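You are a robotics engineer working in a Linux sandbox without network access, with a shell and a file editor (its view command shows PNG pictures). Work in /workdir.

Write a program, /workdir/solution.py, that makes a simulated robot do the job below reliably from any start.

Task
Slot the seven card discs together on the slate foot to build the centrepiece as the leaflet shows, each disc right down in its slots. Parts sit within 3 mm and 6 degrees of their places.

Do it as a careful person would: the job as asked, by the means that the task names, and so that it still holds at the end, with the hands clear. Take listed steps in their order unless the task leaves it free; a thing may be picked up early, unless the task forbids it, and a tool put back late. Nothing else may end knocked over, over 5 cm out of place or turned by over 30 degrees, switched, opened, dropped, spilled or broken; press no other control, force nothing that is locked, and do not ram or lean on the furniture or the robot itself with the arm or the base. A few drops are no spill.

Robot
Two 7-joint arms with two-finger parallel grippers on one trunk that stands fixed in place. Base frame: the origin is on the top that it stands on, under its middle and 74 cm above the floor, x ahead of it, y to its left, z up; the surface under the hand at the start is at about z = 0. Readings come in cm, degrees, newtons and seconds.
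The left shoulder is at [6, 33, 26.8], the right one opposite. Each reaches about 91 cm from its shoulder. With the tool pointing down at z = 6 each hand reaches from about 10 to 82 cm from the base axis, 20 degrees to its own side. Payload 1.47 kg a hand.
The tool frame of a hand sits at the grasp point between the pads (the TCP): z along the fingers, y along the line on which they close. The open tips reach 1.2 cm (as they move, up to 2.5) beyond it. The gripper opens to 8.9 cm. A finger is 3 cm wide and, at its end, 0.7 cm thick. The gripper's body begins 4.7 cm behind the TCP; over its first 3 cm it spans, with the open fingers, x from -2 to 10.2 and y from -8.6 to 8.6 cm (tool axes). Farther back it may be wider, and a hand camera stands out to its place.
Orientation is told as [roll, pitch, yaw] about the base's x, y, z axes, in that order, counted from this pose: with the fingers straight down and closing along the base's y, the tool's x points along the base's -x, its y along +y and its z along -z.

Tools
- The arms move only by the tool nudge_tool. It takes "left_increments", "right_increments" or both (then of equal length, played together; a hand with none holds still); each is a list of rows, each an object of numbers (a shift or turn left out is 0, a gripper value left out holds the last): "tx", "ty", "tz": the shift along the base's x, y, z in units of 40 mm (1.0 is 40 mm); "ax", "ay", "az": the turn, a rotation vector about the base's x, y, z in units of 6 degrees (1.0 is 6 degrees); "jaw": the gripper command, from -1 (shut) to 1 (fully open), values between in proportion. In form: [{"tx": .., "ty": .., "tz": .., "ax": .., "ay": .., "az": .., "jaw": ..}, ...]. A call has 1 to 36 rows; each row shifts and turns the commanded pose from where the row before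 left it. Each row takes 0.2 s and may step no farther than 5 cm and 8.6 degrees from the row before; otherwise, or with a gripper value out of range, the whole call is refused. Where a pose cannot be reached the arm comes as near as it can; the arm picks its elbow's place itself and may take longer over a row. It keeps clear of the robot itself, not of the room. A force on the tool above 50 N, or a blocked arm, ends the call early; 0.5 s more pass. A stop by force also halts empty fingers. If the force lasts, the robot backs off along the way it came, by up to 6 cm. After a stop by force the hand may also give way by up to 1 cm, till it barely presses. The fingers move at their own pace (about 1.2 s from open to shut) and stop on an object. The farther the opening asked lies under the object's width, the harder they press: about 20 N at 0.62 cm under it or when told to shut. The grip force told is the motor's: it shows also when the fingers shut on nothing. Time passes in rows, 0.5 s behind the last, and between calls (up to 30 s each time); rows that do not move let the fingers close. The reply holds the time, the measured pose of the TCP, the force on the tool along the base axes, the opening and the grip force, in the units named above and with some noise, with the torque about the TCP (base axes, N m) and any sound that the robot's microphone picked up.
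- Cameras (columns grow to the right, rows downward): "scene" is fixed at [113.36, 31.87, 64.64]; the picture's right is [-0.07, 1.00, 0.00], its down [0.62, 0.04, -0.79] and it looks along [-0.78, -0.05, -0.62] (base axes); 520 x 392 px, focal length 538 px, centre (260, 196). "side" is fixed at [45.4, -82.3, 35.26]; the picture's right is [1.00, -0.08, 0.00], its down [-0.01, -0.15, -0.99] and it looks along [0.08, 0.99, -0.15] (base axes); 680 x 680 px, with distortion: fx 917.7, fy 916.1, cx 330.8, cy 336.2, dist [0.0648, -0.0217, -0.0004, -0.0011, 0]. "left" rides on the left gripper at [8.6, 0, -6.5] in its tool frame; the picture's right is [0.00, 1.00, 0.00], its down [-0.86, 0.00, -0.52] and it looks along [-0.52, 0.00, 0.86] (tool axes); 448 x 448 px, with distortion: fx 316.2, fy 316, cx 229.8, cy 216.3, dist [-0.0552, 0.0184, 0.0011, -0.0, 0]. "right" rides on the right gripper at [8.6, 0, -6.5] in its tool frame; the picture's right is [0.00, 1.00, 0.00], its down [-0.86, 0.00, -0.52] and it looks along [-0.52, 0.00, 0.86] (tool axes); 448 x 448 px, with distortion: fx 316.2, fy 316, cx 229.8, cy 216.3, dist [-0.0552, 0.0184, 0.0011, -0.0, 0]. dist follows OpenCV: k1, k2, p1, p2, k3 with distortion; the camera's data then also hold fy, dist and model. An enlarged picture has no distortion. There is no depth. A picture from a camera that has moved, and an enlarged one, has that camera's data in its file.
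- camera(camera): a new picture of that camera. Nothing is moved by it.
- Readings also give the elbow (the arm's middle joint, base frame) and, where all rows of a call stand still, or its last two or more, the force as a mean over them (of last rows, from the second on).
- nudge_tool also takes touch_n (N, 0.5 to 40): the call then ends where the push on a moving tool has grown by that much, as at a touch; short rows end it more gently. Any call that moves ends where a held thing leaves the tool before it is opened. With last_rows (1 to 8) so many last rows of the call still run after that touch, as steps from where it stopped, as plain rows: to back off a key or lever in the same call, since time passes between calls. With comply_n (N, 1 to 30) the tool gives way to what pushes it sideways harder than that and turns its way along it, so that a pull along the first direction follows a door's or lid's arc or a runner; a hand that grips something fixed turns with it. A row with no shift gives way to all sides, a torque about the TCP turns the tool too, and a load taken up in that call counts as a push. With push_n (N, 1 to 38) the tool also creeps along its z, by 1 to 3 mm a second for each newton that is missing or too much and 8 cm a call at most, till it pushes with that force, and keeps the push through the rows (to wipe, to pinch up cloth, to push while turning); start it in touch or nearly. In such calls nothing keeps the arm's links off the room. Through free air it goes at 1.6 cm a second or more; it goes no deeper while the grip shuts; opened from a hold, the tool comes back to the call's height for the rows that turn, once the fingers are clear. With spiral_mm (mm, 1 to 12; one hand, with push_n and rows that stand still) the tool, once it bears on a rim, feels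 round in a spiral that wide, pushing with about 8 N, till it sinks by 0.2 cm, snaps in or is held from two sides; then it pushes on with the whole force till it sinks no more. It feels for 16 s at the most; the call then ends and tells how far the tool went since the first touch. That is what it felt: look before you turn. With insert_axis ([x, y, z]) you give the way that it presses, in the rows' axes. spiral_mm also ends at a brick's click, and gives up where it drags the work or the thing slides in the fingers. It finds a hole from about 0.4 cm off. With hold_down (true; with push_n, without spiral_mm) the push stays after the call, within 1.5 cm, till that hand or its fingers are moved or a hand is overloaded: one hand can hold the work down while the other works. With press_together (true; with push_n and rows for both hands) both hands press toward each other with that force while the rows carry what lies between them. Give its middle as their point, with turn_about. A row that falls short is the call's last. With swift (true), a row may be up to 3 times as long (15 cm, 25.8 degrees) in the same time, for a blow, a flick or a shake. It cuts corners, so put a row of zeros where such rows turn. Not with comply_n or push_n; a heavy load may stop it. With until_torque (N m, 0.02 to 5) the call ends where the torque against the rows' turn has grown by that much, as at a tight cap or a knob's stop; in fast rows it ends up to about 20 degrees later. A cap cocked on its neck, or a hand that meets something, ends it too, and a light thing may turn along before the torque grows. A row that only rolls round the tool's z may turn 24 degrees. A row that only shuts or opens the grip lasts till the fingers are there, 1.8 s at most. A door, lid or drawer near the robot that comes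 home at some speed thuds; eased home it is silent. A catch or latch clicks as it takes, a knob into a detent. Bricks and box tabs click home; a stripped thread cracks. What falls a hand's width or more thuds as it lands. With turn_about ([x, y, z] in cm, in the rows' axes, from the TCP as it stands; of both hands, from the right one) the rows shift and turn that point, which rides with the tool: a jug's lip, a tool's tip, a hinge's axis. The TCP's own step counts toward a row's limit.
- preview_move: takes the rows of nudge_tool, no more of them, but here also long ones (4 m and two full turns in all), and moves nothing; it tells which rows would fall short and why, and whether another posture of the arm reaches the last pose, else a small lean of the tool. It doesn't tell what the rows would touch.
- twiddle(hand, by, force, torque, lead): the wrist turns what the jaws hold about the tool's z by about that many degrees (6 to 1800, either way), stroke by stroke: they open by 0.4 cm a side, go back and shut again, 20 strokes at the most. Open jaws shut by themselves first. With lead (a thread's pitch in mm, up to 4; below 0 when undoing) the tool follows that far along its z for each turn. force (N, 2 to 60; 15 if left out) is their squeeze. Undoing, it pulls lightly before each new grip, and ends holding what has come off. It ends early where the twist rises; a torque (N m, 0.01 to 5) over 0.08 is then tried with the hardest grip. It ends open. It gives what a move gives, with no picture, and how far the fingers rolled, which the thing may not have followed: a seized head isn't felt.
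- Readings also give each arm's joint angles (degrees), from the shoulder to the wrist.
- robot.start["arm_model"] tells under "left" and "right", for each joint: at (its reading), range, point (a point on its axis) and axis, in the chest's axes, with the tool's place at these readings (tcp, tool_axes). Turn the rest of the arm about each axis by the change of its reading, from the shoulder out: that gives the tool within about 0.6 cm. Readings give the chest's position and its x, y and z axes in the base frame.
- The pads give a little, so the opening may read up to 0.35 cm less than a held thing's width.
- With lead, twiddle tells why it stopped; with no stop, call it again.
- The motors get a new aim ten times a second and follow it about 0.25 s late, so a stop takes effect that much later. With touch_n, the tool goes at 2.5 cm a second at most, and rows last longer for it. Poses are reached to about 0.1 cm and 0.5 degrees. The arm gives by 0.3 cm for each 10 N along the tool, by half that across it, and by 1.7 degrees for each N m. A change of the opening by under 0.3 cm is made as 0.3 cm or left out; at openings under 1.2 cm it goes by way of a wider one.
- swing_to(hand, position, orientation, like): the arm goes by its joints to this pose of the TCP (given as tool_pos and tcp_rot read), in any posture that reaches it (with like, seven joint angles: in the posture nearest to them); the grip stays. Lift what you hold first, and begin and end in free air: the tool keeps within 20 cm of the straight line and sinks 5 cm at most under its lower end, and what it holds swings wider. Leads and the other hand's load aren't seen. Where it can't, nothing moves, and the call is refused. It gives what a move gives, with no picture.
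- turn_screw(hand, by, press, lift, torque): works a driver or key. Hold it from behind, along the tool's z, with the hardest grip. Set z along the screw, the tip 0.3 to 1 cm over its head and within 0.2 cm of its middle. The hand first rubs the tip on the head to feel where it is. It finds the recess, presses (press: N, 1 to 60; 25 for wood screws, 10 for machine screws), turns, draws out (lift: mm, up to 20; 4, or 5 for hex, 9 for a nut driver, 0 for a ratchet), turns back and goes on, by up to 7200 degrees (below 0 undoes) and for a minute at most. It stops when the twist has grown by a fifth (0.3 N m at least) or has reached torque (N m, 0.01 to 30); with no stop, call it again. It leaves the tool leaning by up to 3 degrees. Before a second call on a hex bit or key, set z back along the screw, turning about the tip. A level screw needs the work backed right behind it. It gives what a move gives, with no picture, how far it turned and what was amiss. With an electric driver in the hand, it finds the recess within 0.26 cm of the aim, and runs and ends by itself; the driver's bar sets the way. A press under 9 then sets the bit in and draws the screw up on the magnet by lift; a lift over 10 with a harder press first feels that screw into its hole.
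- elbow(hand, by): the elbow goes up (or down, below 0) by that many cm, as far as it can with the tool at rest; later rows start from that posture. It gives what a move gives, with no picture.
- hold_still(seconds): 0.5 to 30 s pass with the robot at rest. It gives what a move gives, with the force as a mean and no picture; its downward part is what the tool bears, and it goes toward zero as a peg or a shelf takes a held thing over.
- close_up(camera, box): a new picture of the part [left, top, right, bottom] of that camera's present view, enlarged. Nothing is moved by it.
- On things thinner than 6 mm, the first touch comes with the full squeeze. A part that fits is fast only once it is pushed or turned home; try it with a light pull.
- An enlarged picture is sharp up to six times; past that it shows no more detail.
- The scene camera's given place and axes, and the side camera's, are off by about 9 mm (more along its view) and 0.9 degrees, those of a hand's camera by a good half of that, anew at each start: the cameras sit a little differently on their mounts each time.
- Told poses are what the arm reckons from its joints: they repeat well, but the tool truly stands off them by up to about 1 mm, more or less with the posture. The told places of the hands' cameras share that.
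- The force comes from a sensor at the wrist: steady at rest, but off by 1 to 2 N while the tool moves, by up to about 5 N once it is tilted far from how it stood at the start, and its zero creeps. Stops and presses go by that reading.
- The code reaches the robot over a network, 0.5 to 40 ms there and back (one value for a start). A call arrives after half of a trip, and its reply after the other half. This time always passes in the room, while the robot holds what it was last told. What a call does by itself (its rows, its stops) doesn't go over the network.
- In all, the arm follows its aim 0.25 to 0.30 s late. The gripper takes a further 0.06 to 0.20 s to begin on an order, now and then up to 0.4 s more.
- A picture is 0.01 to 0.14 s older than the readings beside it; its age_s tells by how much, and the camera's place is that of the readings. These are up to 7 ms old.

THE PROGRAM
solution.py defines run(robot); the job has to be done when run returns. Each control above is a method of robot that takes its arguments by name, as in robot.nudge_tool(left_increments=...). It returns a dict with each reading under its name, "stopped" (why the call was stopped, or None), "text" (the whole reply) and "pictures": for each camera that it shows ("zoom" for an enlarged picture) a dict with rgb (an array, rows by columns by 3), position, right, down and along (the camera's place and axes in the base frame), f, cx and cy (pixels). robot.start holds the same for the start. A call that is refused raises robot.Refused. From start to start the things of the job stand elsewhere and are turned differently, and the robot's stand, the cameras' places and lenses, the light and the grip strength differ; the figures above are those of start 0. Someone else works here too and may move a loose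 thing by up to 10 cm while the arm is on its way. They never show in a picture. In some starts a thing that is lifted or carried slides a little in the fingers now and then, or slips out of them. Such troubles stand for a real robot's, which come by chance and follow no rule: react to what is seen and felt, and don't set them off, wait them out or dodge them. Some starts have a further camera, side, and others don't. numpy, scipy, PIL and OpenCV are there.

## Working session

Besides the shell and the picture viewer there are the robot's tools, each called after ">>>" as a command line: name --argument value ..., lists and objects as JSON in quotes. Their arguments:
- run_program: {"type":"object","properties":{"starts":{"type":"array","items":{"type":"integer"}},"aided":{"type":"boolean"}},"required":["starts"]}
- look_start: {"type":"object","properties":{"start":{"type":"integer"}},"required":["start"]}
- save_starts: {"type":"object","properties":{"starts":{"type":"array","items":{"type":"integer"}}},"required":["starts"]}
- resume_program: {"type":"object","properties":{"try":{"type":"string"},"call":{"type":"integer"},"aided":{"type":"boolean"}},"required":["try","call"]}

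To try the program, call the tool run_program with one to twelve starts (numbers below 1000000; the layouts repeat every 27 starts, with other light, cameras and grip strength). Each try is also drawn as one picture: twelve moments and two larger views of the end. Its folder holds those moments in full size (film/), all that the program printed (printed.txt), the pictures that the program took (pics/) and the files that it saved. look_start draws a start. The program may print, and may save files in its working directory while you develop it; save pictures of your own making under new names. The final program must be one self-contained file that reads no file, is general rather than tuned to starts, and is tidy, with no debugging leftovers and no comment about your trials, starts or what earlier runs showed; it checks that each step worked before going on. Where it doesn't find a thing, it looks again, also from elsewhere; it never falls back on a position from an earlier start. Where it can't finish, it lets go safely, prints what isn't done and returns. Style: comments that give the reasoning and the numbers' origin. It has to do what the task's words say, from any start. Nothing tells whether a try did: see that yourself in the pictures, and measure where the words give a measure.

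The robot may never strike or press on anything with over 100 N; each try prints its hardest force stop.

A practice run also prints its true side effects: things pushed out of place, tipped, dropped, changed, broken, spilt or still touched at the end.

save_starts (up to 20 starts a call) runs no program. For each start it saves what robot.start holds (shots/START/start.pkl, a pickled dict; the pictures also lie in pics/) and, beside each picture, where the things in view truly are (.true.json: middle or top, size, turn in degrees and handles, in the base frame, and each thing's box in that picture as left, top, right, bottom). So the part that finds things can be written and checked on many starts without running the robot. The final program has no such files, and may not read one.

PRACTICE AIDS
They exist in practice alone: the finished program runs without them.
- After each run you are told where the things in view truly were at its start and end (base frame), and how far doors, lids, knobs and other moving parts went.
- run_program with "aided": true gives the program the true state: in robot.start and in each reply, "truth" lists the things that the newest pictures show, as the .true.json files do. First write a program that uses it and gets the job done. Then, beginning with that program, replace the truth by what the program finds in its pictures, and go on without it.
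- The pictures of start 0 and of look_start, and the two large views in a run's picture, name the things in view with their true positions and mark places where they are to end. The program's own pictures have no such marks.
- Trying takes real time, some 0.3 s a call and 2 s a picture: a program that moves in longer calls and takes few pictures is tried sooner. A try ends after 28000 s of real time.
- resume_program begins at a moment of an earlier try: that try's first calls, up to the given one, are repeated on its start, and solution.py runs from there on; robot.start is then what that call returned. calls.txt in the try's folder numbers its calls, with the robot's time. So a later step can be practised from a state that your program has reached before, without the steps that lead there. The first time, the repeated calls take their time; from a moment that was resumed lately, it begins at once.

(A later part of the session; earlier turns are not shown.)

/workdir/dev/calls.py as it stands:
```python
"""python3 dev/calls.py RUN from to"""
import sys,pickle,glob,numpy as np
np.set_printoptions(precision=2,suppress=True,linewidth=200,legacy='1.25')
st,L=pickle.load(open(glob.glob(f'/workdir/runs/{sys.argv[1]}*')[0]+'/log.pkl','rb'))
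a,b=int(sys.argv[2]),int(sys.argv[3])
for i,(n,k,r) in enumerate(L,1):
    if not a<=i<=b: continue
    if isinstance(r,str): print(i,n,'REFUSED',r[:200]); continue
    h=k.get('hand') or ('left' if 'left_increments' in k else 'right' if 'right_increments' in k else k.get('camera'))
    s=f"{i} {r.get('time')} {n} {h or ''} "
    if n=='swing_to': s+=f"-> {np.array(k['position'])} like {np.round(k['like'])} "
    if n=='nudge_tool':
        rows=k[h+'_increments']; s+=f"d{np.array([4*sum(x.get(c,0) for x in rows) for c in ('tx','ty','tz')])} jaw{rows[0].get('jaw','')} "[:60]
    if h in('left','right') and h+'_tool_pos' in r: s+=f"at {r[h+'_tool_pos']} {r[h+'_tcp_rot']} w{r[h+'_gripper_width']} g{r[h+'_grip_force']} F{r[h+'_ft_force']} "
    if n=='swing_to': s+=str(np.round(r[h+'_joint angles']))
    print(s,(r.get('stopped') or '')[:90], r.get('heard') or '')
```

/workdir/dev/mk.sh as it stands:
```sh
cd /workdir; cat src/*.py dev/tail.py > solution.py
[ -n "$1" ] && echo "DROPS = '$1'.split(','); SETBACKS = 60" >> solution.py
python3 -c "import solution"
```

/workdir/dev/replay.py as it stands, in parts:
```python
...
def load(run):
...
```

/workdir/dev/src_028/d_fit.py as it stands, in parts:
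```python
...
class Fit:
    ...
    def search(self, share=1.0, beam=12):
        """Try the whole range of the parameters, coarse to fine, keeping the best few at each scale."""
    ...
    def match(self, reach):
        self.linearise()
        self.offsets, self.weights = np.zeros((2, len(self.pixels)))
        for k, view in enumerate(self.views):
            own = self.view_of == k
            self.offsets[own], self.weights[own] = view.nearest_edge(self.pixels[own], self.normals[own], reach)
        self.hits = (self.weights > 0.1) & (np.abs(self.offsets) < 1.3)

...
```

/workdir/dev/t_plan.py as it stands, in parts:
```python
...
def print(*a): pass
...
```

```bash
cd /workdir && cat > dev/ck.py <<'EOF'
"""python3 dev/ck.py RUN : unusual lines in the replies, and the least margin to the table's outline"""
import sys,pickle,glob,re,numpy as np
for d in sorted(x for p in sys.argv[1:] for x in glob.glob(f'/workdir/runs/{p}*')):
    st,L=pickle.load(open(d+'/log.pkl','rb')); out=[]; F=0; ref=0
    for i,(n,k,r) in enumerate(L):
        if isinstance(r,str): ref+=1; continue
        for line in r['text'].split('\n'):
            if re.search('leant|blocked|would meet|sound|thud|heard|left the tool|force',line) and not re.match(r'\w+_(ft_force|grip_force)',line) and 'mean' not in line: out.append((i+1,line[:130]))
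        for h in ('left','right'):
            if h+'_ft_force' in r: F=max(F,np.linalg.norm(r[h+'_ft_force']))
    print('##',d[14:],'calls',len(L),'refused',ref,'max force',round(F,1))
    for o in out[:12]: print('   ',*o)
EOF
python3 dev/ck.py 030; grep -n -B12 -A12 "Setback" runs/030_start1/full.txt | cut -c1-170;  grep -n -B6 -A10 "Setback" runs/030_start20/full.txt | cut -c1-170
```

```text
## 030_start1 calls 327 refused 3 max force 3.5
    105 stopped in row 2 (left hand): the force on the tool changed by as much as was asked; the commanded pose now lies on the row's line
    140 stopped in row 2 (left hand): the force on the tool changed by as much as was asked; the commanded pose now lies on the row's line
    172 stopped in row 2 (left hand): the force on the tool changed by as much as was asked; the commanded pose now lies on the row's line
    216 stopped in row 2 (right hand): the force on the tool changed by as much as was asked; the commanded pose now lies on the row's lin
    242 stopped in row 1 (right hand): the force on the tool changed by as much as was asked; the commanded pose now lies on the row's lin
    282 stopped in row 2 (left hand): the force on the tool changed by as much as was asked; the commanded pose now lies on the row's line
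## 030_start13 calls 308 refused 0 max force 3.7
    68 stopped in row 1 (left hand): the force on the tool changed by as much as was asked; the commanded pose now lies on the row's line
    103 stopped in row 2 (left hand): the force on the tool changed by as much as was asked; the commanded pose now lies on the row's line
    107 stopped in row 1 (left hand): the force on the tool changed by as much as was asked; the commanded pose now lies on the row's line
    141 stopped in row 2 (left hand): the force on the tool changed by as much as was asked; the commanded pose now lies on the row's line
    173 stopped in row 2 (left hand): the force on the tool changed by as much as was asked; the commanded pose now lies on the row's line
    203 stopped in row 2 (left hand): the force on the tool changed by as much as was asked; the commanded pose now lies on the row's line
    261 stopped in row 2 (right hand): the force on the tool changed by as much as was asked; the commanded pose now lies on the row's lin
    295 stopped in row 2 (right hand): the force on the tool changed by as much as was asked; the commanded pose now lies on the row's lin
    301 stopped in row 1 (right hand): the force on the tool changed by as much as was asked; the commanded pose now lies on the row's lin
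## 030_start15 calls 284 refused 0 max force 1.2
    70 stopped in row 2 (left hand): the force on the tool changed by as much as was asked; the commanded pose now lies on the row's line
    120 stopped in row 2 (right hand): the force on the tool changed by as much as was asked; the commanded pose now lies on the row's lin
    149 stopped in row 2 (left hand): the force on the tool changed by as much as was asked; the commanded pose now lies on the row's line
    180 stopped in row 2 (right hand): the force on the tool changed by as much as was asked; the commanded pose now lies on the row's lin
    205 stopped in row 2 (right hand): the force on the tool changed by as much as was asked; the commanded pose now lies on the row's lin
    244 stopped in row 2 (left hand): the force on the tool changed by as much as was asked; the commanded pose now lies on the row's line
    278 stopped in row 2 (left hand): the force on the tool changed by as much as was asked; the commanded pose now lies on the row's line
## 030_start20 calls 336 refused 3 max force 1.3
    77 stopped in row 2 (left hand): the force on the tool changed by as much as was asked; the commanded pose now lies on the row's line
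    110 stopped in row 1 (left hand): the force on the tool changed by as much as was asked; the commanded pose now lies on the row's line
    117 stopped in row 1 (left hand): the force on the tool changed by as much as was asked; the commanded pose now lies on the row's line
    144 stopped in row 2 (left hand): the force on the tool changed by as much as was asked; the commanded pose now lies on the row's line
    178 stopped in row 2 (left hand): the force on the tool changed by as much as was asked; the commanded pose now lies on the row's line
    208 stopped in row 2 (left hand): the force on the tool changed by as much as was asked; the commanded pose now lies on the row's line
    265 stopped in row 2 (right hand): the force on the tool changed by as much as was asked; the commanded pose now lies on the row's lin
    291 stopped in row 2 (left hand): the held thing left the tool; the commanded pose is now the measured one
    330 stopped in row 2 (right hand): the force on the tool changed by as much as was asked; the commanded pose now lies on the row's lin
## 030_start26 calls 283 refused 1 max force 2.7
    77 stopped in row 2 (left hand): the force on the tool changed by as much as was asked; the commanded pose now lies on the row's line
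    110 stopped in row 2 (left hand): the force on the tool changed by as much as was asked; the commanded pose now lies on the row's line
    137 stopped in row 2 (left hand): the force on the tool changed by as much as was asked; the commanded pose now lies on the row's line
    170 stopped in row 2 (left hand): the force on the tool changed by as much as was asked; the commanded pose now lies on the row's line
    179 stopped in row 1 (left hand): the force on the tool changed by as much as was asked; the commanded pose now lies on the row's line
    212 stopped in row 2 (left hand): the force on the tool changed by as much as was asked; the commanded pose now lies on the row's line
    247 stopped in row 2 (left hand): the force on the tool changed by as much as was asked; the commanded pose now lies on the row's line
    277 stopped in row 2 (left hand): the force on the tool changed by as much as was asked; the commanded pose now lies on the row's line
## 030_start8 calls 267 refused 0 max force 1.5
    57 stopped in row 2 (right hand): the force on the tool changed by as much as was asked; the commanded pose now lies on the row's lin
    107 stopped in row 2 (left hand): the force on the tool changed by as much as was asked; the commanded pose now lies on the row's line
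    133 stopped in row 2 (left hand): the force on the tool changed by as much as was asked; the commanded pose now lies on the row's line
    165 stopped in row 2 (right hand): the force on the tool changed by as much as was asked; the commanded pose now lies on the row's lin
    199 stopped in row 2 (left hand): the force on the tool changed by as much as was asked; the commanded pose now lies on the row's line
    229 stopped in row 2 (left hand): the force on the tool changed by as much as was asked; the commanded pose now lies on the row's line
    261 stopped in row 2 (right hand): the force on the tool changed by as much as was asked; the commanded pose now lies on the row's lin
20-   parts [0.38, 0.77, 0.86, 0.83]
21-   card [ 0.64  0.14 -0.43] [3, 47, 147, 44] [224, 224, 110, 151]
22-   card [ 0.18  0.4  -0.27] [109, 42, 11, 28] [112, 112, 234, 196]
23-   card [ 0.28  0.19 -0.09] [44, 6, 25, 33] [287, 287, 155, 208]
24-===== pink 48.1
25-choose 29.4 rack for 4 left  tilt 0 route 7.1
26-[3] locate foot [ 21.09 -26.41  -0.64] [111.1   0.    0. ] support [0.95] 539 
27-[4] locate foot [ 20.51 -26.36  -0.69] [111.2   0.    0. ] support [0.93] 546 
28-[5] locate foot [ 20.09 -26.16  -1.61] [111.8   0.    0. ] support [0.64] 407 
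29-[6] locate foot [ 20.02 -27.49  -0.57] [111.2   0.    0. ] support [0.96] 537 
30-[7] locate foot [ 20.34 -27.8   -0.58] [111.2   0.    0. ] support [0.96] 526 
31-calibration left [-0.55  0.77 -0.    0.17 -0.89  0.44 -1.29 -0.09 -0.8  -1.13  0.84  0.1 ] 0.859
32:Setback: the foot is not where it was
33-DEV at call 49 72.9
34-find foot 0 1.89 0.23 [ 20.88 -27.79] 111
35-   seen 1.17 [ 20.88 -26.79] 104
36-[8] locate foot [ 20.53 -26.97  -0.49] [109.7   0.    0. ] support [0.9] 568 
37-   parts [0.89, 0.91]
38-===== pink 89.8
39-choose 26.9 rack for 4 left  tilt 0 route 6.0
40-[9] locate foot [ 20.86 -26.36  -0.68] [111.1   0.    0. ] support [0.95] 531 
41-[10] locate foot [ 20.27 -26.53  -0.66] [111.2   0.    0. ] support [0.95] 560 
42-[11] locate foot [ 20.05 -27.03  -0.62] [111.2   0.    0. ] support [0.94] 513 
43-[12] locate foot [ 20.17 -27.74  -0.55] [111.2   0.    0. ] support [0.97] 552 
44-[13] locate foot [ 20.56 -27.93  -0.59] [111.2   0.    0. ] support [0.97] 547 
82-CHECK grey [ 0.01 -0.03  0.03] [-0.34  0.09 -0.02] 0.88
83-===== grey 212.9
84-choose 31.1 rack for 4 left  tilt 0 route 4.0
85-[35] locate rack for 4 [18.4  10.36  0.05] [85.  0.  0.] support [0.74] 705 
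86-[36] measure [21.15 10.18  4.26] [84.5  2.  -0. ] support [0.94] 301 [ 0.06 -0.01  0.01 -0.    1.97 -0.46]
87-   card [0.3  0.13 0.1 ] [37, 2, 33, 38] [263, 263, 134, 191]
88:Setback: the left hand cannot work there
89-DEV at call 156 224.5
90-===== grey 224.5
91-choose 50.2 rack for 4 left  tilt 28 route 24.2
92-[37] locate rack for 4 [18.4  10.37  0.  ] [84.9  0.   0. ] support [0.83] 615 
93-[38] measure [21.17 10.17  4.26] [84.6  2.   0.1] support [0.94] 291 [-0.01 -0.03  0.04  0.13  0.02  0.19]
94-   card [ 0.31  0.13 -0.01] [34, 2, 35, 37] [255, 255, 127, 184]
95-[39] measure [21.17 10.17  4.25] [84.7  2.   0.1] support [0.94, 0.78] 535 [ 0.    0.01 -0.    0.    0.02  0.11]
96-[40] in fingers [-0.    0.01  2.7 ] [-180.   150.1    0. ] support [0.77] 129 
97-[41] locate foot [19.04 -9.58  0.11] [82.3  0.   0. ] support [0.9] 754 
98-   mouths [ 1.96  0.01 -1.05 -2.01  0.03 -1.06] held [-0.    0.01  2.7 ] -150.1
--
149-choose 29.0 rack for 4 left  tilt 0 route 3.2
150-[69] locate rack for 4 [18.28 10.47  0.04] [84.4  0.   0. ] support [0.76] 270 
151-[70] measure [26.47  9.66  4.23] [84.3  1.8  0.1] support [0.94] 191 [ 0.    0.02 -0.01  0.08  1.84 -0.06]
152-   card [0.39 0.65 0.03] [144, 99, 79, 2] [117, 117, 114, 169]
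153-[71] measure [26.49  9.66  4.27] [84.5  1.8  0.3] support [0.94, 0.95] 391 [-0.   -0.02  0.04  0.19  0.    0.13]
154-   STOPPED 291 nudge_tool stopped in row 2 (left hand): the held thing left the tool; the commanded pose is now the measured one
155:Setback: a gold disc has slipped out of the fingers
156-DEV at call 291 412.9
157-seek (0, 0) 0.11 [26.13  8.5   5.11] [-0.99 -0.07  0.13]
158-[72] trace
159-   swing off 299 [27. -1.  4. 88.  0. 93. 29.] [-20.  -0.  20.   0.   0.   0.   0.]
160-   closer 1.02 [26.25  9.61  4.76] [ 0.99 -0.1   0.08]
161-[73] trace
162-   closer 1.65 [26.22  9.68  4.67] [ 0.99 -0.1   0.07]
163-[74] trace
164-   spins [(-7, 415), (-74, 289), (68, 287), (84, 299)]
165-[75] stray [26.05  9.6   4.28] [-95.5  -7.6   6.4] support [0.95, 0.95] 463 [ 0.99 -0.09  0.11]
```

```bash
cd /workdir; sed -i "s/and 'mean' not in line:/and 'mean' not in line and 'as much as was asked' not in line:/" dev/ck.py; cp solution.py dev/solution_030.py; sh dev/mk.sh rack,swing,tower
```

```text
(no output)
```

>>> run_program --starts '[6,19,25,13]' --aided true

```text
start 6: the program ran to its end; ended at 1097 s after 721 calls; force stops 0; side effects: none; picture: runs/031_start6/film.png
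truly, at the start (base frame, cm): slate foot middle [48.0, 34.8, 2.8], turned 21.0 degrees; slotted disc middle [41.7, 16.3, 4.2], turned 58.0 degrees; slotted disc middle [55.6, 47.6, 4.2], turned 41.0 degrees; slotted disc middle [37.0, 19.2, 4.2], turned 58.0 degrees; slotted disc middle [62.8, 39.3, 4.2], turned 41.0 degrees; slotted disc middle [46.4, 13.4, 4.2], turned 58.0 degrees; slotted disc middle [59.2, 43.4, 4.2], turned 41.0 degrees; slotted disc middle [32.4, 22.1, 4.2], turned 58.0 degrees; leaflet middle [37.0, 61.4, 13.3], turned 41.0 degrees; disc rack middle [39.4, 17.9, 0.8], turned 58.0 degrees; disc rack middle [59.3, 43.5, 0.8], turned 41.0 degrees
truly, at the end (base frame, cm): slate foot middle [48.0, 34.8, 2.8], turned 21.0 degrees; slotted disc middle [49.9, 35.5, 5.6], turned 111.0 degrees; slotted disc middle [46.2, 34.1, 5.6], turned -69.0 degrees; slotted disc middle [47.3, 36.7, 9.2], turned -159.0 degrees; slotted disc middle [48.7, 32.9, 9.2], turned 21.0 degrees; slotted disc middle [46.2, 34.1, 12.8], turned -69.0 degrees; slotted disc middle [49.9, 35.5, 12.8], turned -69.0 degrees; slotted disc middle [48.0, 34.8, 16.8], turned 21.0 degrees; disc rack middle [39.4, 17.9, 0.8], turned 58.0 degrees; disc rack middle [59.5, 43.3, 0.8], turned 42.0 degrees; leaflet middle [37.0, 61.4, 13.3], turned 41.0 degrees
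DEV drop tower pink [46.43 34.35  8.99] call 60
Setback: a pink disc has slipped out of the fingers
DEV at call 62 87.5
DEV drop tower pink [49.98 35.73 11.93] call 101
Setback: a pink disc has slipped out of the fingers
DEV at call 103 143.5
DEV drop rack grey [62.86 39.18  8.9 ] call 192
Setback: a grey disc has slipped out of the fingers
DEV at call 194 295.3
Setback: the left hand cannot work there
DEV at call 274 415.4
DEV drop swing grey [46.27 28.2  44.26] call 291
Setback: a grey disc has slipped out of the fingers
DEV at call 293 445.4
Setback: the grey disc has turned in the fingers
DEV at call 326 507.6
Setback: neither hand can seat the disc
DEV at call 330 510.6
Setback: neither hand can seat the disc
DEV at call 332 512.1
Setback: neither hand can seat the disc
DEV at call 334 513.7
Setback: a grey disc was set down
DEV at call 341 529.6
DEV drop rack green [58.83 43.36  8.06] call 436
Setback: a green disc was set down
DEV at call 493 749.2
DEV drop swing green [47.86 19.35 23.06] call 551
Setback: a green disc has slipped out of the fingers
DEV at call 553 838.5
DEV drop swing gold [40.99 22.93 19.19] call 653
Setback: a gold disc has slipped out of the fingers
DEV at call 655 993.5
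DONE 1096.8
calls 721 cpu 115

start 19: the program ran to its end; ended at 1083 s after 717 calls; force stops 0; side effects: none; picture: runs/031_start19/film.png
truly, at the start (base frame, cm): slate foot middle [23.5, -26.4, 2.8], turned -10.0 degrees; slotted disc middle [8.3, -16.5, 4.2], turned -24.0 degrees; slotted disc middle [44.4, -42.1, 4.2], turned -57.0 degrees; slotted disc middle [10.5, -11.5, 4.2], turned -24.0 degrees; slotted disc middle [35.2, -48.2, 4.2], turned -57.0 degrees; slotted disc middle [6.0, -21.5, 4.2], turned -24.0 degrees; slotted disc middle [39.8, -45.1, 4.2], turned -57.0 degrees; slotted disc middle [12.8, -6.5, 4.2], turned -24.0 degrees; leaflet middle [45.6, -12.4, 13.3], turned -46.0 degrees; disc rack middle [39.8, -45.2, 0.8], turned -57.0 degrees; window handle middle [41.4, -97.0, 28.7], turned to 0.0 degrees (shut 0.0, open 90.0)
truly, at the end (base frame, cm): slate foot middle [23.5, -26.3, 2.8], turned -10.0 degrees; slotted disc middle [25.5, -26.7, 5.6], turned -100.0 degrees; slotted disc middle [21.5, -26.0, 5.6], turned 81.0 degrees; slotted disc middle [23.9, -24.4, 9.2], turned 170.0 degrees; slotted disc middle [23.2, -28.4, 9.2], turned 170.0 degrees; slotted disc middle [3.6, -23.3, 1.3], turned -46.0 degrees; slotted disc middle [25.5, -26.7, 12.8], turned 80.0 degrees; slotted disc middle [13.1, -5.8, 4.2], turned -25.0 degrees; disc rack middle [9.7, -13.3, 0.8], turned -25.0 degrees; leaflet middle [45.6, -12.4, 13.3], turned -46.0 degrees
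truly, parts that move: window handle turns from 0 (shut) to 90 (open) degrees: 0 at the start, 0 to 0 on the way, 0 at the end
 717 1082.7
Setback: no green disc can be taken hold of
DEV at call 717 1082.7
Setback: no green disc can be taken hold of
DEV at call 717 1082.7
Setback: no green disc can be taken hold of
DEV at call 717 1082.7
Setback: no green disc can be taken hold of
DEV at call 717 1082.7
Setback: no green disc can be taken hold of
DEV at call 717 1082.7
Setback: no green disc can be taken hold of
DEV at call 717 1082.7
Setback: no green disc can be taken hold of
DEV at call 717 1082.7
Setback: no green disc can be taken hold of
DEV at call 717 1082.7
Setback: no green disc can be taken hold of
DEV at call 717 1082.7
Setback: no green disc can be taken hold of
DEV at call 717 1082.7
Setback: no green disc can be taken hold of
DEV at call 717 1082.7
Setback: no green disc can be taken hold of
DEV at call 717 1082.7
Setback: no green disc can be taken hold of
DEV at call 717 1082.7
Setback: no green disc can be taken hold of
DEV at call 717 1082.7
Setback: no green disc can be taken hold of
DEV at call 717 1082.7
Setback: no green disc can be taken hold of
DEV at call 717 1082.7
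Setback: no green disc can be taken hold of
DEV at call 717 1082.7
Setback: no green disc can be taken hold of
DEV at call 717 1082.7
Setback: no green disc can be taken hold of
DEV at call 717 1082.7
Setback: no green disc can be taken hold of
DEV at call 717 1082.7
Setback: no green disc can be taken hold of
DEV at call 717 1082.7
Setback: no green disc can be taken hold of
DEV at call 717 1082.7
Setback: no green disc can be taken hold of
DEV at call 717 1082.7
Setback: no green disc can be taken hold of
DEV at call 717 1082.7
Setback: no green disc can be taken hold of
DEV at call 717 1082.7
Setback: no green disc can be taken hold of
DEV at call 717 1082.7
Setback: no green disc can be taken hold of
DEV at call 717 1082.7
Setback: no green disc can be taken hold of
DEV at call 717 1082.7
Setback: no green disc can be taken hold of
DEV at call 717 1082.7
Setback: no green disc can be taken hold of
DEV at call 717 1082.7
Setback: no green disc can be taken hold of
DEV at call 717 1082.7
Setback: no green disc can be taken hold of
DEV at call 717 1082.7
Setback: no green disc can be taken hold of
DEV at call 717 1082.7
Setback: no green disc can be taken hold of
DEV at call 717 1082.7
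Setback: no green disc can be taken hold of
DEV at call 717 1082.7
Setback: no green disc can be taken hold of
DEV at call 717 1082.7
Not done: these discs are not in their slots: green, gold
calls 717 cpu 209

start 25: the program ran to its end; ended at 1201 s after 803 calls; force stops 0; side effects: none; picture: runs/031_start25/film.png
truly, at the start (base frame, cm): slate foot middle [19.6, -11.4, 2.8], turned -71.0 degrees; slotted disc middle [17.3, 13.0, 4.2], turned -95.0 degrees; slotted disc middle [27.9, -24.7, 4.2], turned -64.0 degrees; slotted disc middle [22.7, 12.5, 4.2], turned -95.0 degrees; slotted disc middle [18.0, -29.5, 4.2], turned -64.0 degrees; slotted disc middle [11.8, 13.5, 4.2], turned -95.0 degrees; slotted disc middle [23.0, -27.1, 4.2], turned -64.0 degrees; slotted disc middle [28.2, 12.1, 4.2], turned -95.0 degrees; leaflet middle [53.1, -3.9, 13.3], turned -89.0 degrees; disc rack middle [23.0, -27.2, 0.8], turned -64.0 degrees; disc rack middle [20.0, 12.7, 0.8], turned -95.0 degrees
truly, at the end (base frame, cm): slate foot middle [19.6, -10.6, 2.8], turned -76.0 degrees; slotted disc middle [19.1, -8.7, 5.6], turned -166.0 degrees; slotted disc middle [20.1, -12.6, 5.6], turned 14.0 degrees; slotted disc middle [17.6, -11.1, 9.2], turned -76.0 degrees; slotted disc middle [21.5, -10.1, 9.2], turned 104.0 degrees; slotted disc middle [19.1, -8.7, 12.8], turned -166.0 degrees; slotted disc middle [20.1, -12.6, 12.8], turned -166.0 degrees; slotted disc middle [19.6, -10.6, 16.8], turned -76.0 degrees; disc rack middle [23.1, -27.1, 0.8], turned -64.0 degrees; leaflet middle [53.1, -3.9, 13.3], turned -89.0 degrees; disc rack middle [21.5, 13.7, 0.8], turned -96.0 degrees
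DEV drop rack pink [ 27.94 -24.75   7.41] call 54
DEV drop tower pink [18.77 -9.91  9.47] call 104
Setback: a pink disc is not right down in its slots
DEV at call 147 192.9
DEV drop rack grey [22.94 12.53  7.85] call 249
Setback: a grey disc has slipped out of the fingers
DEV at call 252 341.4
Setback: a grey disc was drawn out
DEV at call 273 378.7
Setback: a grey disc was drawn out
DEV at call 293 418.9
Setback: the left hand touched something on its way
DEV at call 335 485.3
Setback: the left arm falls short
DEV at call 400 586.4
DEV drop tower grey [ 21.97 -10.26  15.47] call 433
Setback: a grey disc has slipped out of the fingers
DEV at call 435 637.0
DEV drop swing green [ 20.73 -14.92  17.94] call 496
Setback: a green disc has slipped out of the fingers
DEV at call 498 726.8
Setback: the fingers did not close on the green disc
DEV at call 553 827.5
DEV drop tower green [19.26 -9.03 18.36] call 627
Setback: a green disc has slipped out of the fingers
DEV at call 629 948.0
Setback: the green disc has moved
DEV at call 654 983.4
Setback: the green disc has moved
DEV at call 663 998.3
Setback: a green disc has slipped out of the fingers
DEV at call 681 1026.8
DEV drop rack gold [29.67 13.04  8.05] call 779
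DONE 1201.3
calls 803 cpu 140

start 13: the program ran to its end; ended at 3559 s after 2168 calls; force stops 8, the hardest at 56 N; side effects: none; picture: runs/031_start13/film.png
truly, at the start (base frame, cm): slate foot middle [16.4, 1.8, 2.8], turned -84.0 degrees; slotted disc middle [16.2, 17.5, 4.2], turned -76.0 degrees; slotted disc middle [27.8, -20.0, 4.2], turned -71.0 degrees; slotted disc middle [21.5, 18.9, 4.2], turned -76.0 degrees; slotted disc middle [17.4, -23.6, 4.2], turned -71.0 degrees; slotted disc middle [10.9, 16.2, 4.2], turned -76.0 degrees; slotted disc middle [22.6, -21.8, 4.2], turned -71.0 degrees; slotted disc middle [26.8, 20.3, 4.2], turned -76.0 degrees; leaflet middle [49.5, 6.5, 13.3], turned -76.0 degrees; disc rack middle [22.7, -21.9, 0.8], turned -71.0 degrees; disc rack middle [18.9, 18.1, 0.8], turned -76.0 degrees
truly, at the end (base frame, cm): slate foot middle [16.4, 1.8, 2.8], turned -84.0 degrees; slotted disc middle [16.7, -0.3, 5.6], turned 6.0 degrees; slotted disc middle [16.2, 3.9, 5.6], turned 6.0 degrees; slotted disc middle [21.5, 18.9, 4.2], turned -76.0 degrees; slotted disc middle [18.4, 2.0, 10.2], turned 98.0 degrees; slotted disc middle [10.9, 16.2, 4.2], turned -76.0 degrees; slotted disc middle [22.6, -21.8, 4.2], turned -71.0 degrees; slotted disc middle [26.8, 20.3, 4.2], turned -76.0 degrees; disc rack middle [18.9, 18.1, 0.8], turned -76.0 degrees; leaflet middle [49.5, 6.5, 13.3], turned -76.0 degrees; disc rack middle [22.7, -21.9, 0.8], turned -71.0 degrees
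truly, parts that move: window handle turns from 0 (shut) to 90 (open) degrees: 0 at the start, 0 to 0 on the way, 0 at the end; window sash turns from 0 (shut) to 80 (open) degrees: 0 at the start, 0 to 0 on the way, 0 at the end
; the commanded pose is now the measured one
DEV at call 1268 2083.2
Setback: the foot is not where it was
DEV at call 1281 2099.2
Setback: the foot was not found
DEV at call 1319 2161.2
Setback: the foot was not found
DEV at call 1357 2223.4
Setback: the foot was not found
DEV at call 1396 2285.5
Setback: the right arm was stopped on its way: stopped (right hand): the force on the tool passed its limit at 50 N (the readings are from after the stop); the commanded pose is now the measured one
DEV at call 1422 2328.0
Setback: the foot is not where it was
DEV at call 1436 2344.0
Setback: the foot was not found
DEV at call 1474 2408.3
Setback: the foot was not found
DEV at call 1514 2477.4
Setback: the foot was not found
DEV at call 1550 2537.7
Setback: the foot is not where it was
DEV at call 1565 2561.4
Setback: the foot was not found
DEV at call 1603 2625.1
Setback: the foot was not found
DEV at call 1641 2689.1
Setback: the foot was not found
DEV at call 1680 2753.2
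Setback: the foot was not found
DEV at call 1718 2819.4
Setback: the right arm was stopped on its way: stopped (right hand): the force on the tool passed its limit at 56 N (the readings are from after the stop); the commanded pose is now the measured one
DEV at call 1753 2883.9
Setback: the right arm was stopped on its way: stopped (right hand): the force on the tool passed its limit at 50 N (the readings are from after the stop); the commanded pose is now the measured one
DEV at call 1775 2919.8
Setback: the foot was not found
DEV at call 1811 2981.5
Setback: the foot is not where it was
DEV at call 1826 3001.3
Setback: the foot was not found
DEV at call 1864 3065.5
Setback: the foot was not found
DEV at call 1907 3137.7
Setback: the foot was not found
DEV at call 1943 3199.8
Setback: the foot was not found
DEV at call 1981 3262.8
Setback: the foot is not where it was
DEV at call 1994 3277.5
Setback: the foot was not found
DEV at call 2032 3337.6
Setback: the foot is not where it was
DEV at call 2046 3358.7
Setback: the foot was not found
DEV at call 2085 3426.9
Setback: the foot was not found
DEV at call 2123 3488.3
Setback: the right arm was stopped on its way: stopped (right hand): the force on the tool passed its limit at 50 N (the readings are from after the stop); the commanded pose is now the measured one
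DEV at call 2154 3541.5
Setback: the foot is not where it was
DEV at call 2168 3559.2
Not done: these discs are not in their slots: grey, grey, green, green, gold
calls 2168 cpu 1251
```

```bash
cd /workdir; python3 dev/ck.py 031; grep -n "Setback\|DEV\|=====" runs/031_start13/full.txt | head -40 | cut -c1-150
```

```text
## 031_start13 calls 2168 refused 6 max force 7.8
    174 heard: thud
    785 stopped (right hand): the force on the tool passed its limit at 50 N (the readings are from after the stop); the commanded pose is
    856 stopped (right hand): the force on the tool passed its limit at 50 N (the readings are from after the stop); the commanded pose is
    957 stopped (right hand): the force on the tool passed its limit at 50 N (the readings are from after the stop); the commanded pose is
    1268 stopped (right hand): the force on the tool passed its limit at 50 N (the readings are from after the stop); the commanded pose is
    1422 stopped (right hand): the force on the tool passed its limit at 50 N (the readings are from after the stop); the commanded pose is
    1753 stopped (right hand): the force on the tool passed its limit at 56 N (the readings are from after the stop); the commanded pose is
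    1775 the right wrist leant on something, up to 74 N
    1775 stopped (right hand): the force on the tool passed its limit at 50 N (the readings are from after the stop); the commanded pose is
    1779 the right wrist leant on something, up to 16 N
    1780 the right wrist leant on something, up to 11 N
    1783 the right wrist leant on something, up to 12 N
## 031_start19 calls 717 refused 1 max force 10.7
    130 stopped in row 3 (right hand): the held thing left the tool; the commanded pose is now the measured one
    350 heard: thud
    449 left hand out of reach, approached as far as the arm can: row 2 (row 2: the arm would meet the robot's body; short by 2.2 cm and 0
    450 left hand out of reach, approached as far as the arm can: row 1 (row 1: the arm would meet the robot's body; short by 2.2 cm and 1
    451 left hand out of reach, approached as far as the arm can: row 1 (row 1: the arm would meet the robot's body; short by 2.2 cm and 1
    452 left hand out of reach, approached as far as the arm can: row 1 (row 1: the arm would meet the robot's body; short by 2.2 cm and 1
    453 left hand out of reach, approached as far as the arm can: row 1 (row 1: the arm would meet the robot's body; short by 2.2 cm and 1
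    467 left hand out of reach, approached as far as the arm can: row 2 (row 2: the arm would meet the robot's body; short by 1.6 cm and 1
    468 left hand out of reach, approached as far as the arm can: row 1 (row 1: the arm would meet the robot's body; short by 1.6 cm and 1
    469 left hand out of reach, approached as far as the arm can: row 1 (row 1: the arm would meet the robot's body; short by 1.6 cm and 1
    470 left hand out of reach, approached as far as the arm can: row 1 (row 1: the arm would meet the robot's body; short by 1.6 cm and 1
    471 left hand out of reach, approached as far as the arm can: row 1 (row 1: the arm would meet the robot's body; short by 1.6 cm and 1
## 031_start25 calls 803 refused 0 max force 13.1
    252 stopped in row 1 (right hand): the held thing left the tool; the commanded pose is now the measured one
    336 stopped in row 2 (left hand): the held thing left the tool; the commanded pose is now the measured one
    396 left hand out of reach, approached as far as the arm can: row 2 (row 2: the arm would meet the robot's body; short by 1.3 cm and 0
    397 left hand out of reach, approached as far as the arm can: row 1 (row 1: the arm would meet the robot's body; short by 1.3 cm and 0
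    398 left hand out of reach, approached as far as the arm can: row 1 (row 1: the arm would meet the robot's body; short by 1.3 cm and 0
    399 left hand out of reach, approached as far as the arm can: row 1 (row 1: the arm would meet the robot's body; short by 1.3 cm and 0
    400 left hand out of reach, approached as far as the arm can: row 1 (row 1: the arm would meet the robot's body; short by 1.3 cm and 0
    401 left hand out of reach, approached as far as the arm can: row 3 (row 3: the arm would meet the other arm; short by 1.5 cm and 0.0 
    497 heard: thud
    681 stopped in row 3 (left hand): the held thing left the tool; the commanded pose is now the measured one
## 031_start6 calls 721 refused 2 max force 4.7
    292 heard: thud
    552 heard: thud
    654 heard: thud
24:===== pink 58.2
42:DEV drop tower
43:Setback: a pink disc has slipped out of the fingers
44:DEV at call 67 105.4
53:===== pink 116.9
80:===== pink 220.5
86:Setback: the pink disc has moved
87:DEV at call 156 236.2
88:===== pink 237.4
94:DEV drop swing
95:Setback: a pink disc has slipped out of the fingers
96:DEV at call 175 266.0
105:===== pink 277.9
129:===== grey 357.2
135:DEV drop rack
136:Setback: a grey disc has slipped out of the fingers
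137:DEV at call 251 382.2
198:===== grey 522.2
225:Setback: the foot is not where it was
226:DEV at call 403 601.5
268:Setback: the foot was not found
269:DEV at call 446 677.5
292:Setback: the foot is not where it was
293:DEV at call 457 695.1
335:Setback: the foot was not found
336:DEV at call 502 785.0
359:Setback: the foot is not where it was
360:DEV at call 512 794.8
403:Setback: the foot was not found
404:DEV at call 558 877.4
443:Setback: the foot was not found
444:DEV at call 595 937.1
484:Setback: the foot was not found
485:DEV at call 635 1005.7
526:Setback: the foot was not found
527:DEV at call 672 1062.2
567:Setback: the foot was not found
568:DEV at call 713 1129.0
608:Setback: the foot was not found
609:DEV at call 754 1199.4
```

View /workdir/runs/031_start13/film.png

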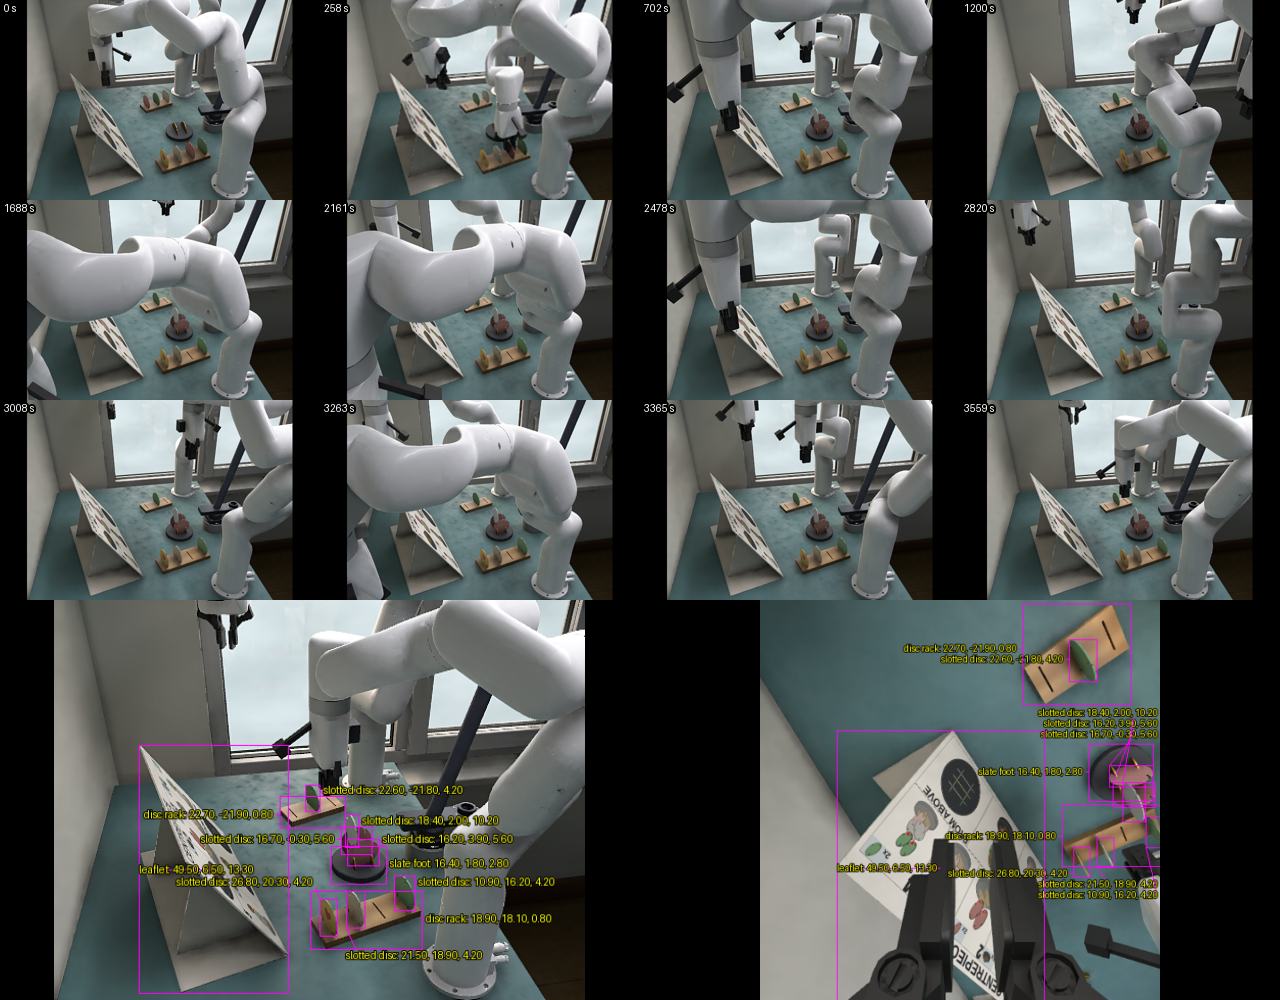

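```bash
cd /workdir && sed -n 198,300p runs/031_start13/full.txt | cut -c1-170; python3 dev/calls.py 031_start13 378 403 | cut -c1-200
```

```text
===== grey 522.2
choose 72.9 loose grey disc left  tilt 55 route 23.6
[88] measure [ 17.47 -23.44   4.29] [109.  -96.2   0.3] support [0.65] 282 [ 0.08 -0.09  0.01  0.03 -0.76 -0.22]
[89] measure [ 17.43 -23.46   4.2 ] [108.7 -96.   -0.2] support [0.66, 0.83] 522 [-0.09  0.05  0.01 -0.26  0.22  0.5 ]
   swing off 362 [ 74.   4.   1. 104. -58.  81.  47.] [-12.   0.  13.  -0.  -1.   1.   0.]
[90] in fingers [0.01 0.03 2.67] [-180.   150.4    0. ] support [0.71] 137 
[91] locate foot [16.39  1.74  0.07] [96.5  0.   0. ] support [0.88] 522 
   mouths [-2.01  0.01 -1.06  1.99 -0.   -1.06] held [0.01 0.03 2.67] -150.4
[92] in fingers [0.01 0.02 2.67] [-180.   150.4    0. ] support [0.71] 137 
[93] locate foot [16.4   1.76  0.08] [96.4  0.   0. ] support [0.93] 427 
   mouths [-2.02  0.01 -1.07  1.99 -0.   -1.06] held [0.01 0.02 2.67] -150.4
   lowered True [0.02 0.01 1.34] [0.1, 0.1, 0.1]
[94] locate foot [16.41  1.86 -0.11] [96.8  0.   0. ] support [0.79] 587 
[95] in plane [-0.23  0.02  2.86] [-180.   150.4    0. ] support [0.92] 158 [0.92 0.92 0.27 0.26]
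[96] in plane slots [-0.23  0.02  2.86] [180.  154.9   0. ] support [0.67] 252 [0.23 0.23 0.29 0.22 0.24 0.2  0.34 0.33 0.21 0.15 0.12]
   across 1.31
   lowered True [ 0.06 -0.08  1.12] [-0.4, 0.0, 0.7]
   pushed 0 1.11
   lowered True [0.07 0.04 1.07] [-0.3, -0.1, 1.4]
   pushed 0.15 1.06
   lowered True [-0.05 -0.09  1.18] [-0.1, -0.4, 0.9]
   pushed -0.15 1.17
   lowered True [-0.01 -0.03  1.32] [-0.2, -0.2, 0.3]
   pushed 0.3 1.31
   lowered True [ 0.06 -0.02  1.17] [-0.2, 0.0, 1.4]
   pushed -0.3 1.17
[97] locate foot [16.41  1.81 -0.03] [96.8  0.   0. ] support [0.37] 755 
Setback: the foot is not where it was
DEV at call 403 601.5
find foot 0 1.37 0.12 [16.4   2.26] 101
   seen 0.55 [16.4   1.76] 99
[98] locate foot [16.49  1.86  0.97] [94.7  0.   0. ] support [0.36] 894 
[99] locate foot [16.58  1.97  0.26] [96.  0.  0.] support [0.41] 912 
[100] locate foot [16.45  1.65  0.28] [103.8   0.    0. ] support [0.38] 894 
[101] locate foot [18.09  2.95  0.28] [73.9  0.   0. ] support [0.19] 1021 
[102] locate foot [15.85  0.32 -0.28] [123.4   0.    0. ] support [0.22] 942 
[103] locate foot [17.45  1.34 -0.42] [25.2  0.   0. ] support [0.22] 1075 
[104] locate foot [17.8   2.79  0.13] [171.1   0.    0. ] support [0.23] 1037 
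[105] locate foot [18.09  1.53  0.42] [21.  0.  0.] support [0.24] 1112 
[106] locate foot [17.17  2.01 -0.91] [-177.4    0.     0. ] support [0.32] 1055 
[107] locate foot [17.26  2.   -0.71] [2.6 0.  0. ] support [0.32] 1038 
[108] locate foot [16.95  2.18 -2.51] [-175.1    0.     0. ] support [0.33] 1093 
[109] locate foot [16.18  2.93 -0.3 ] [-21.   0.   0.] support [0.24] 1014 
[110] locate foot [16.45  1.53 -0.98] [-131.5    0.     0. ] support [0.23] 1005 
[111] locate foot [16.11  0.01 -0.07] [-54.1   0.    0. ] support [0.22] 1087 
[112] locate foot [17.2   1.6   1.01] [-135.6    0.     0. ] support [0.26] 1008 
[113] locate foot [16.2   1.58  0.06] [-76.2   0.    0. ] support [0.24] 1173 
[114] locate foot [16.65  1.99  0.44] [-83.8   0.    0. ] support [0.31] 1180 
[115] locate foot [16.98  2.16  1.15] [-84.8   0.    0. ] support [0.3] 1167 
   parts [0.79, 0.1, 0.49, 0.41, 0.13]
find foot 1 0.51 0.2 [16.4   1.76] 99
   seen 0.09 [-1.6   1.26] 46
find foot 2 -0.12 -0.17 [16.4   1.76] 99
   seen 0.01 [1.4  4.26] 106
find foot 3 0.28 0.22 [ 6.  31.5] -7
   seen 0.11 [ 5. 31.] 130
find foot 4 0.22 0.1 [  7.  -31.5] 170
   swing off 422 [ -6.   1.  10.  57.  -0. 121.   5.] [ 16.  -0. -16.   1.   1.  -0.  -1.]
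   seen 0.13 [  6. -33.] 135
find foot 5 0.11 0.1 [  3. -33.] 148
   seen 0.06 [  3. -32.] 78
find foot 6 0.14 0.1 [ 40.  -26.5] 108
   seen 0.03 [50.  -8.5] 155
find foot 7 0.13 0.04 [ 7.5 35.5] -2
   seen 0.07 [10.5 50.5] 48
find foot 8 0.04 0.04 [58.5 47.5] 15
   seen -0.03 [78.  49.5] 88
find foot 9 0.01 0.0 [78. -2.] 155
   swing off 443 [  21.    3.  -26.   68.    2.  110. -110.] [ 12.   0. -13.   0.   1.  -0.  -1.]
   seen 0.06 [ 78.  -22.5] 0
Setback: the foot was not found
DEV at call 446 677.5
find foot 0 0.39 0.05 [16.9   1.26] 79
   seen 0.53 [16.4   2.26] 91
[116] locate foot [16.44  1.92  0.05] [96.6  0.   0. ] support [0.55] 1031 
[117] locate foot [15.82  1.81  0.1 ] [84.3  0.   0. ] support [0.31] 1078 
[118] locate foot [16.43  1.91  0.02] [96.6  0.   0. ] support [0.54] 1031 
[119] locate foot [15.6   4.76  0.6 ] [56.3  0.   0. ] support [0.24] 1024 
[120] locate foot [15.85  1.24 -1.17] [142.1   0.    0. ] support [0.29] 997 
[121] locate foot [17.04  3.   -1.32] [17.2  0.   0. ] support [0.29] 1068 
[122] locate foot [16.09  1.52 -0.58] [152.1   0.    0. ] support [0.27] 956 
[123] locate foot [16.84  2.98 -1.25] [6.9 0.  0. ] support [0.37] 1086 
[124] locate foot [15.87  2.49  0.35] [174.   0.   0.] support [0.35] 947 
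[125] locate foot [15.81  2.4  -0.79] [-6.5  0.   0. ] support [0.26] 1179 
[126] locate foot [16.2  -0.71 -0.74] [177.7   0.    0. ] support [0.29] 885 
[127] locate foot [18.71  2.12 -1.61] [-45.1   0.    0. ] support [0.28] 1035 
[128] locate foot [17.95  0.95 -0.02] [-151.7    0.     0. ] support [0.26] 1025 
[129] locate foot [17.81  2.48  0.82] [-56.8   0.    0. ] support [0.27] 1019 
[130] locate foot [18.49  0.28 -0.47] [-132.3    0.     0. ] support [0.27] 1049 
[131] locate foot [16.44  1.94  0.08] [-83.5   0.    0. ] support [0.43] 1022 
[132] locate foot [15.58  1.11 -1.01] [-95.5   0.    0. ] support [0.25] 1045 
[133] locate foot [16.44  1.94  0.09] [-83.5   0.    0. ] support [0.43] 1022 
   parts [0.79, 0.92, 0.49, 0.59, 0.31]
[134] locate foot [16.44  1.81 -0.03] [96.8  0.   0. ] support [0.37] 750 
Setback: the foot is not where it was
DEV at call 457 695.1
find foot 0 1.3 0.13 [16.44  1.92] 97
   seen 0.53 [15.94  1.92] 104
[135] locate foot [16.4   1.84 -0.16] [96.7  0.   0. ] support [0.39] 896 
[136] locate foot [16.5   1.82  1.03] [97.  0.  0.] support [0.37] 891 
[137] locate foot [16.57  1.58  1.11] [105.6   0.    0. ] support [0.33] 912 
[138] locate foot [16.59  3.04  1.82] [74.9  0.   0. ] support [0.25] 955 
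[139] locate foot [15.71  1.68 -0.67] [155.   0.   0.] support [0.22] 1050 
378 571.4 nudge_tool left d[-0.02 -0.07  0.  ] jaw at [18.64, 0.36, 13.13] [-0.1, -29.6, 96.7] w0.24 g24.3 F[-0.2, -0.1, 0.2]   
379 572.5 nudge_tool left d[-0.02 -0.07  0.01] jaw at [18.65, 0.28, 13.12] [-0.1, -29.6, 96.7] w0.24 g24.6 F[-0.1, 0.0, 0.2]   
380 573.6 nudge_tool left d[-0.04 -0.03 -1.82] jaw at [18.68, 0.29, 12.72] [-0.1, -29.6, 96.7] w0.24 g24.7 F[-0.3, -0.1, 1.4]  stopped in row 1 (left hand): the force on the tool changed by as much as
381 574.4 nudge_tool left d[0.   0.   0.44] jaw at [18.55, 0.27, 13.17] [-0.1, -29.6, 96.7] w0.24 g25.0 F[-0.1, 0.2, 0.0]   
382 575.6 nudge_tool left d[0.03 0.27 0.  ] jaw at [18.62, 0.54, 13.16] [-0.1, -29.6, 96.1] w0.24 g24.8 F[0.0, 0.2, -0.3]   
383 576.7 nudge_tool left d[-0.03  0.    0.01] jaw at [18.62, 0.54, 13.16] [-0.1, -29.6, 96.1] w0.24 g24.3 F[-0.3, 0.2, 0.1]   
384 577.9 nudge_tool left d[-0.03  0.    0.01] jaw at [18.62, 0.54, 13.16] [-0.1, -29.6, 96.1] w0.24 g24.7 F[-0.2, 0.0, 0.1]   
385 579.0 nudge_tool left d[-0.03  0.    0.01] jaw at [18.51, 0.56, 13.15] [-0.1, -29.6, 96.1] w0.24 g25.1 F[-0.2, 0.1, -0.1]   
386 580.1 nudge_tool left d[ 0.07 -0.02 -1.85] jaw at [18.53, 0.45, 12.83] [-0.1, -29.6, 96.1] w0.24 g24.8 F[-0.1, -0.4, 0.9]  stopped in row 1 (left hand): the force on the tool changed by as much as
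387 580.8 nudge_tool left d[0.   0.   0.33] jaw at [18.54, 0.49, 13.12] [-0.1, -29.6, 96.1] w0.24 g24.6 F[-0.3, -0.1, -0.2]   
388 582.0 nudge_tool left d[ 0.09 -0.39  0.  ] jaw at [18.57, 0.15, 13.11] [-0.1, -29.6, 96.6] w0.24 g24.1 F[-0.1, -0.1, 0.2]   
389 583.2 nudge_tool left d[ 0.03 -0.03  0.01] jaw at [18.68, 0.15, 13.12] [-0.1, -29.6, 96.6] w0.24 g24.9 F[-0.3, 0.1, 0.1]   
390 584.3 nudge_tool left d[-0.03 -0.03  0.  ] jaw at [18.64, 0.06, 13.12] [-0.1, -29.6, 96.6] w0.24 g24.9 F[0.0, 0.0, 0.3]   
391 585.3 nudge_tool left d[-0.01  0.04 -1.82] jaw at [18.62, 0.07, 12.97] [-0.1, -29.6, 96.6] w0.24 g24.9 F[-0.2, -0.2, 0.3]  stopped in row 1 (left hand): the force on the tool changed by as much as
392 586.1 nudge_tool left d[0.   0.   0.19] jaw at [18.61, 0.05, 13.18] [-0.1, -29.6, 96.7] w0.24 g24.7 F[-0.1, 0.0, 0.1]   
393 587.2 nudge_tool left d[-0.05  0.64  0.  ] jaw at [18.59, 0.67, 13.14] [0.4, -29.7, 96.4] w0.24 g25.1 F[-0.5, -0.1, 0.2]   
394 588.3 nudge_tool left d[-0.03  0.02 -1.84] jaw at [18.62, 0.67, 12.82] [0.5, -29.8, 96.4] w0.24 g24.5 F[-0.2, 0.0, 1.4]  stopped in row 1 (left hand): the force on the tool changed by as much as w
395 589.2 nudge_tool left d[0 0 0] jaw-0.5955056179775281 at [18.62, 0.67, 12.81] [0.5, -29.8, 96.4] w1.8 g0.1 F[-0.1, 0.1, 0.4]   
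396 590.8 nudge_tool left d[ 0.  0. 10.] jaw at [18.63, 0.73, 22.8] [0.2, -29.8, 96.6] w1.8 g0.1 F[-0.4, -0.3, 0.0]   
397 592.9 swing_to left -> [15.7   5.01 32.04] like [ 69.  -7.  17. 112. -17. 111.   3.] at [15.73, 4.97, 32.11] [-24.3, -33.5, 105.9] w1.8 g0.0 F[-0.1, -0.1, 0.6] [ 63.  -8.  22. 112. -17. 111.   2.]
398 594.1 swing_to left -> [ 8.45 -0.09 44.87] like [ 70. -14.   9.  93.   6. 112.  -6.] at [8.42, -0.09, 44.88] [5.1, -10.6, 92.9] w1.8 g0.0 F[0.0, -0.4, 0.0] [ 67. -14.  12.  93.   7. 112.  -6.]  
399 596.2 swing_to left -> [27.08 22.73 54.13] like [ 40. -30.   5.  92. -20. 121. -12.] at [27.07, 22.65, 54.11] [-19.1, -5.6, 134.0] w1.8 g0.0 F[0.0, -0.2, 0.0] [ 42. -30.   4.  92. -20. 121. -12.] 
400 598.5 swing_to left -> [41.96 33.   42.15] like [ -0. -20.   0. 105.   0.  95.   0.] at [41.97, 33.01, 42.1] [-0.1, 0.0, -179.9] w1.8 g0.1 F[0.1, -0.6, -0.3] [  0. -20.  -0. 105.  -0.  95.   0.]  
401 600.5 swing_to right -> [23.36  2.54 23.28] like [ 64. -14.   0. 131.   0.  63.  58.] at [23.32, 2.55, 23.26] [0.0, -0.3, -173.5] w1.77 g0.0 F[-0.2, -0.7, -0.3] [ 61. -14.   2. 131.   1.  63.  57.
402 601.5 hold_still    
403 None close_up right   
```

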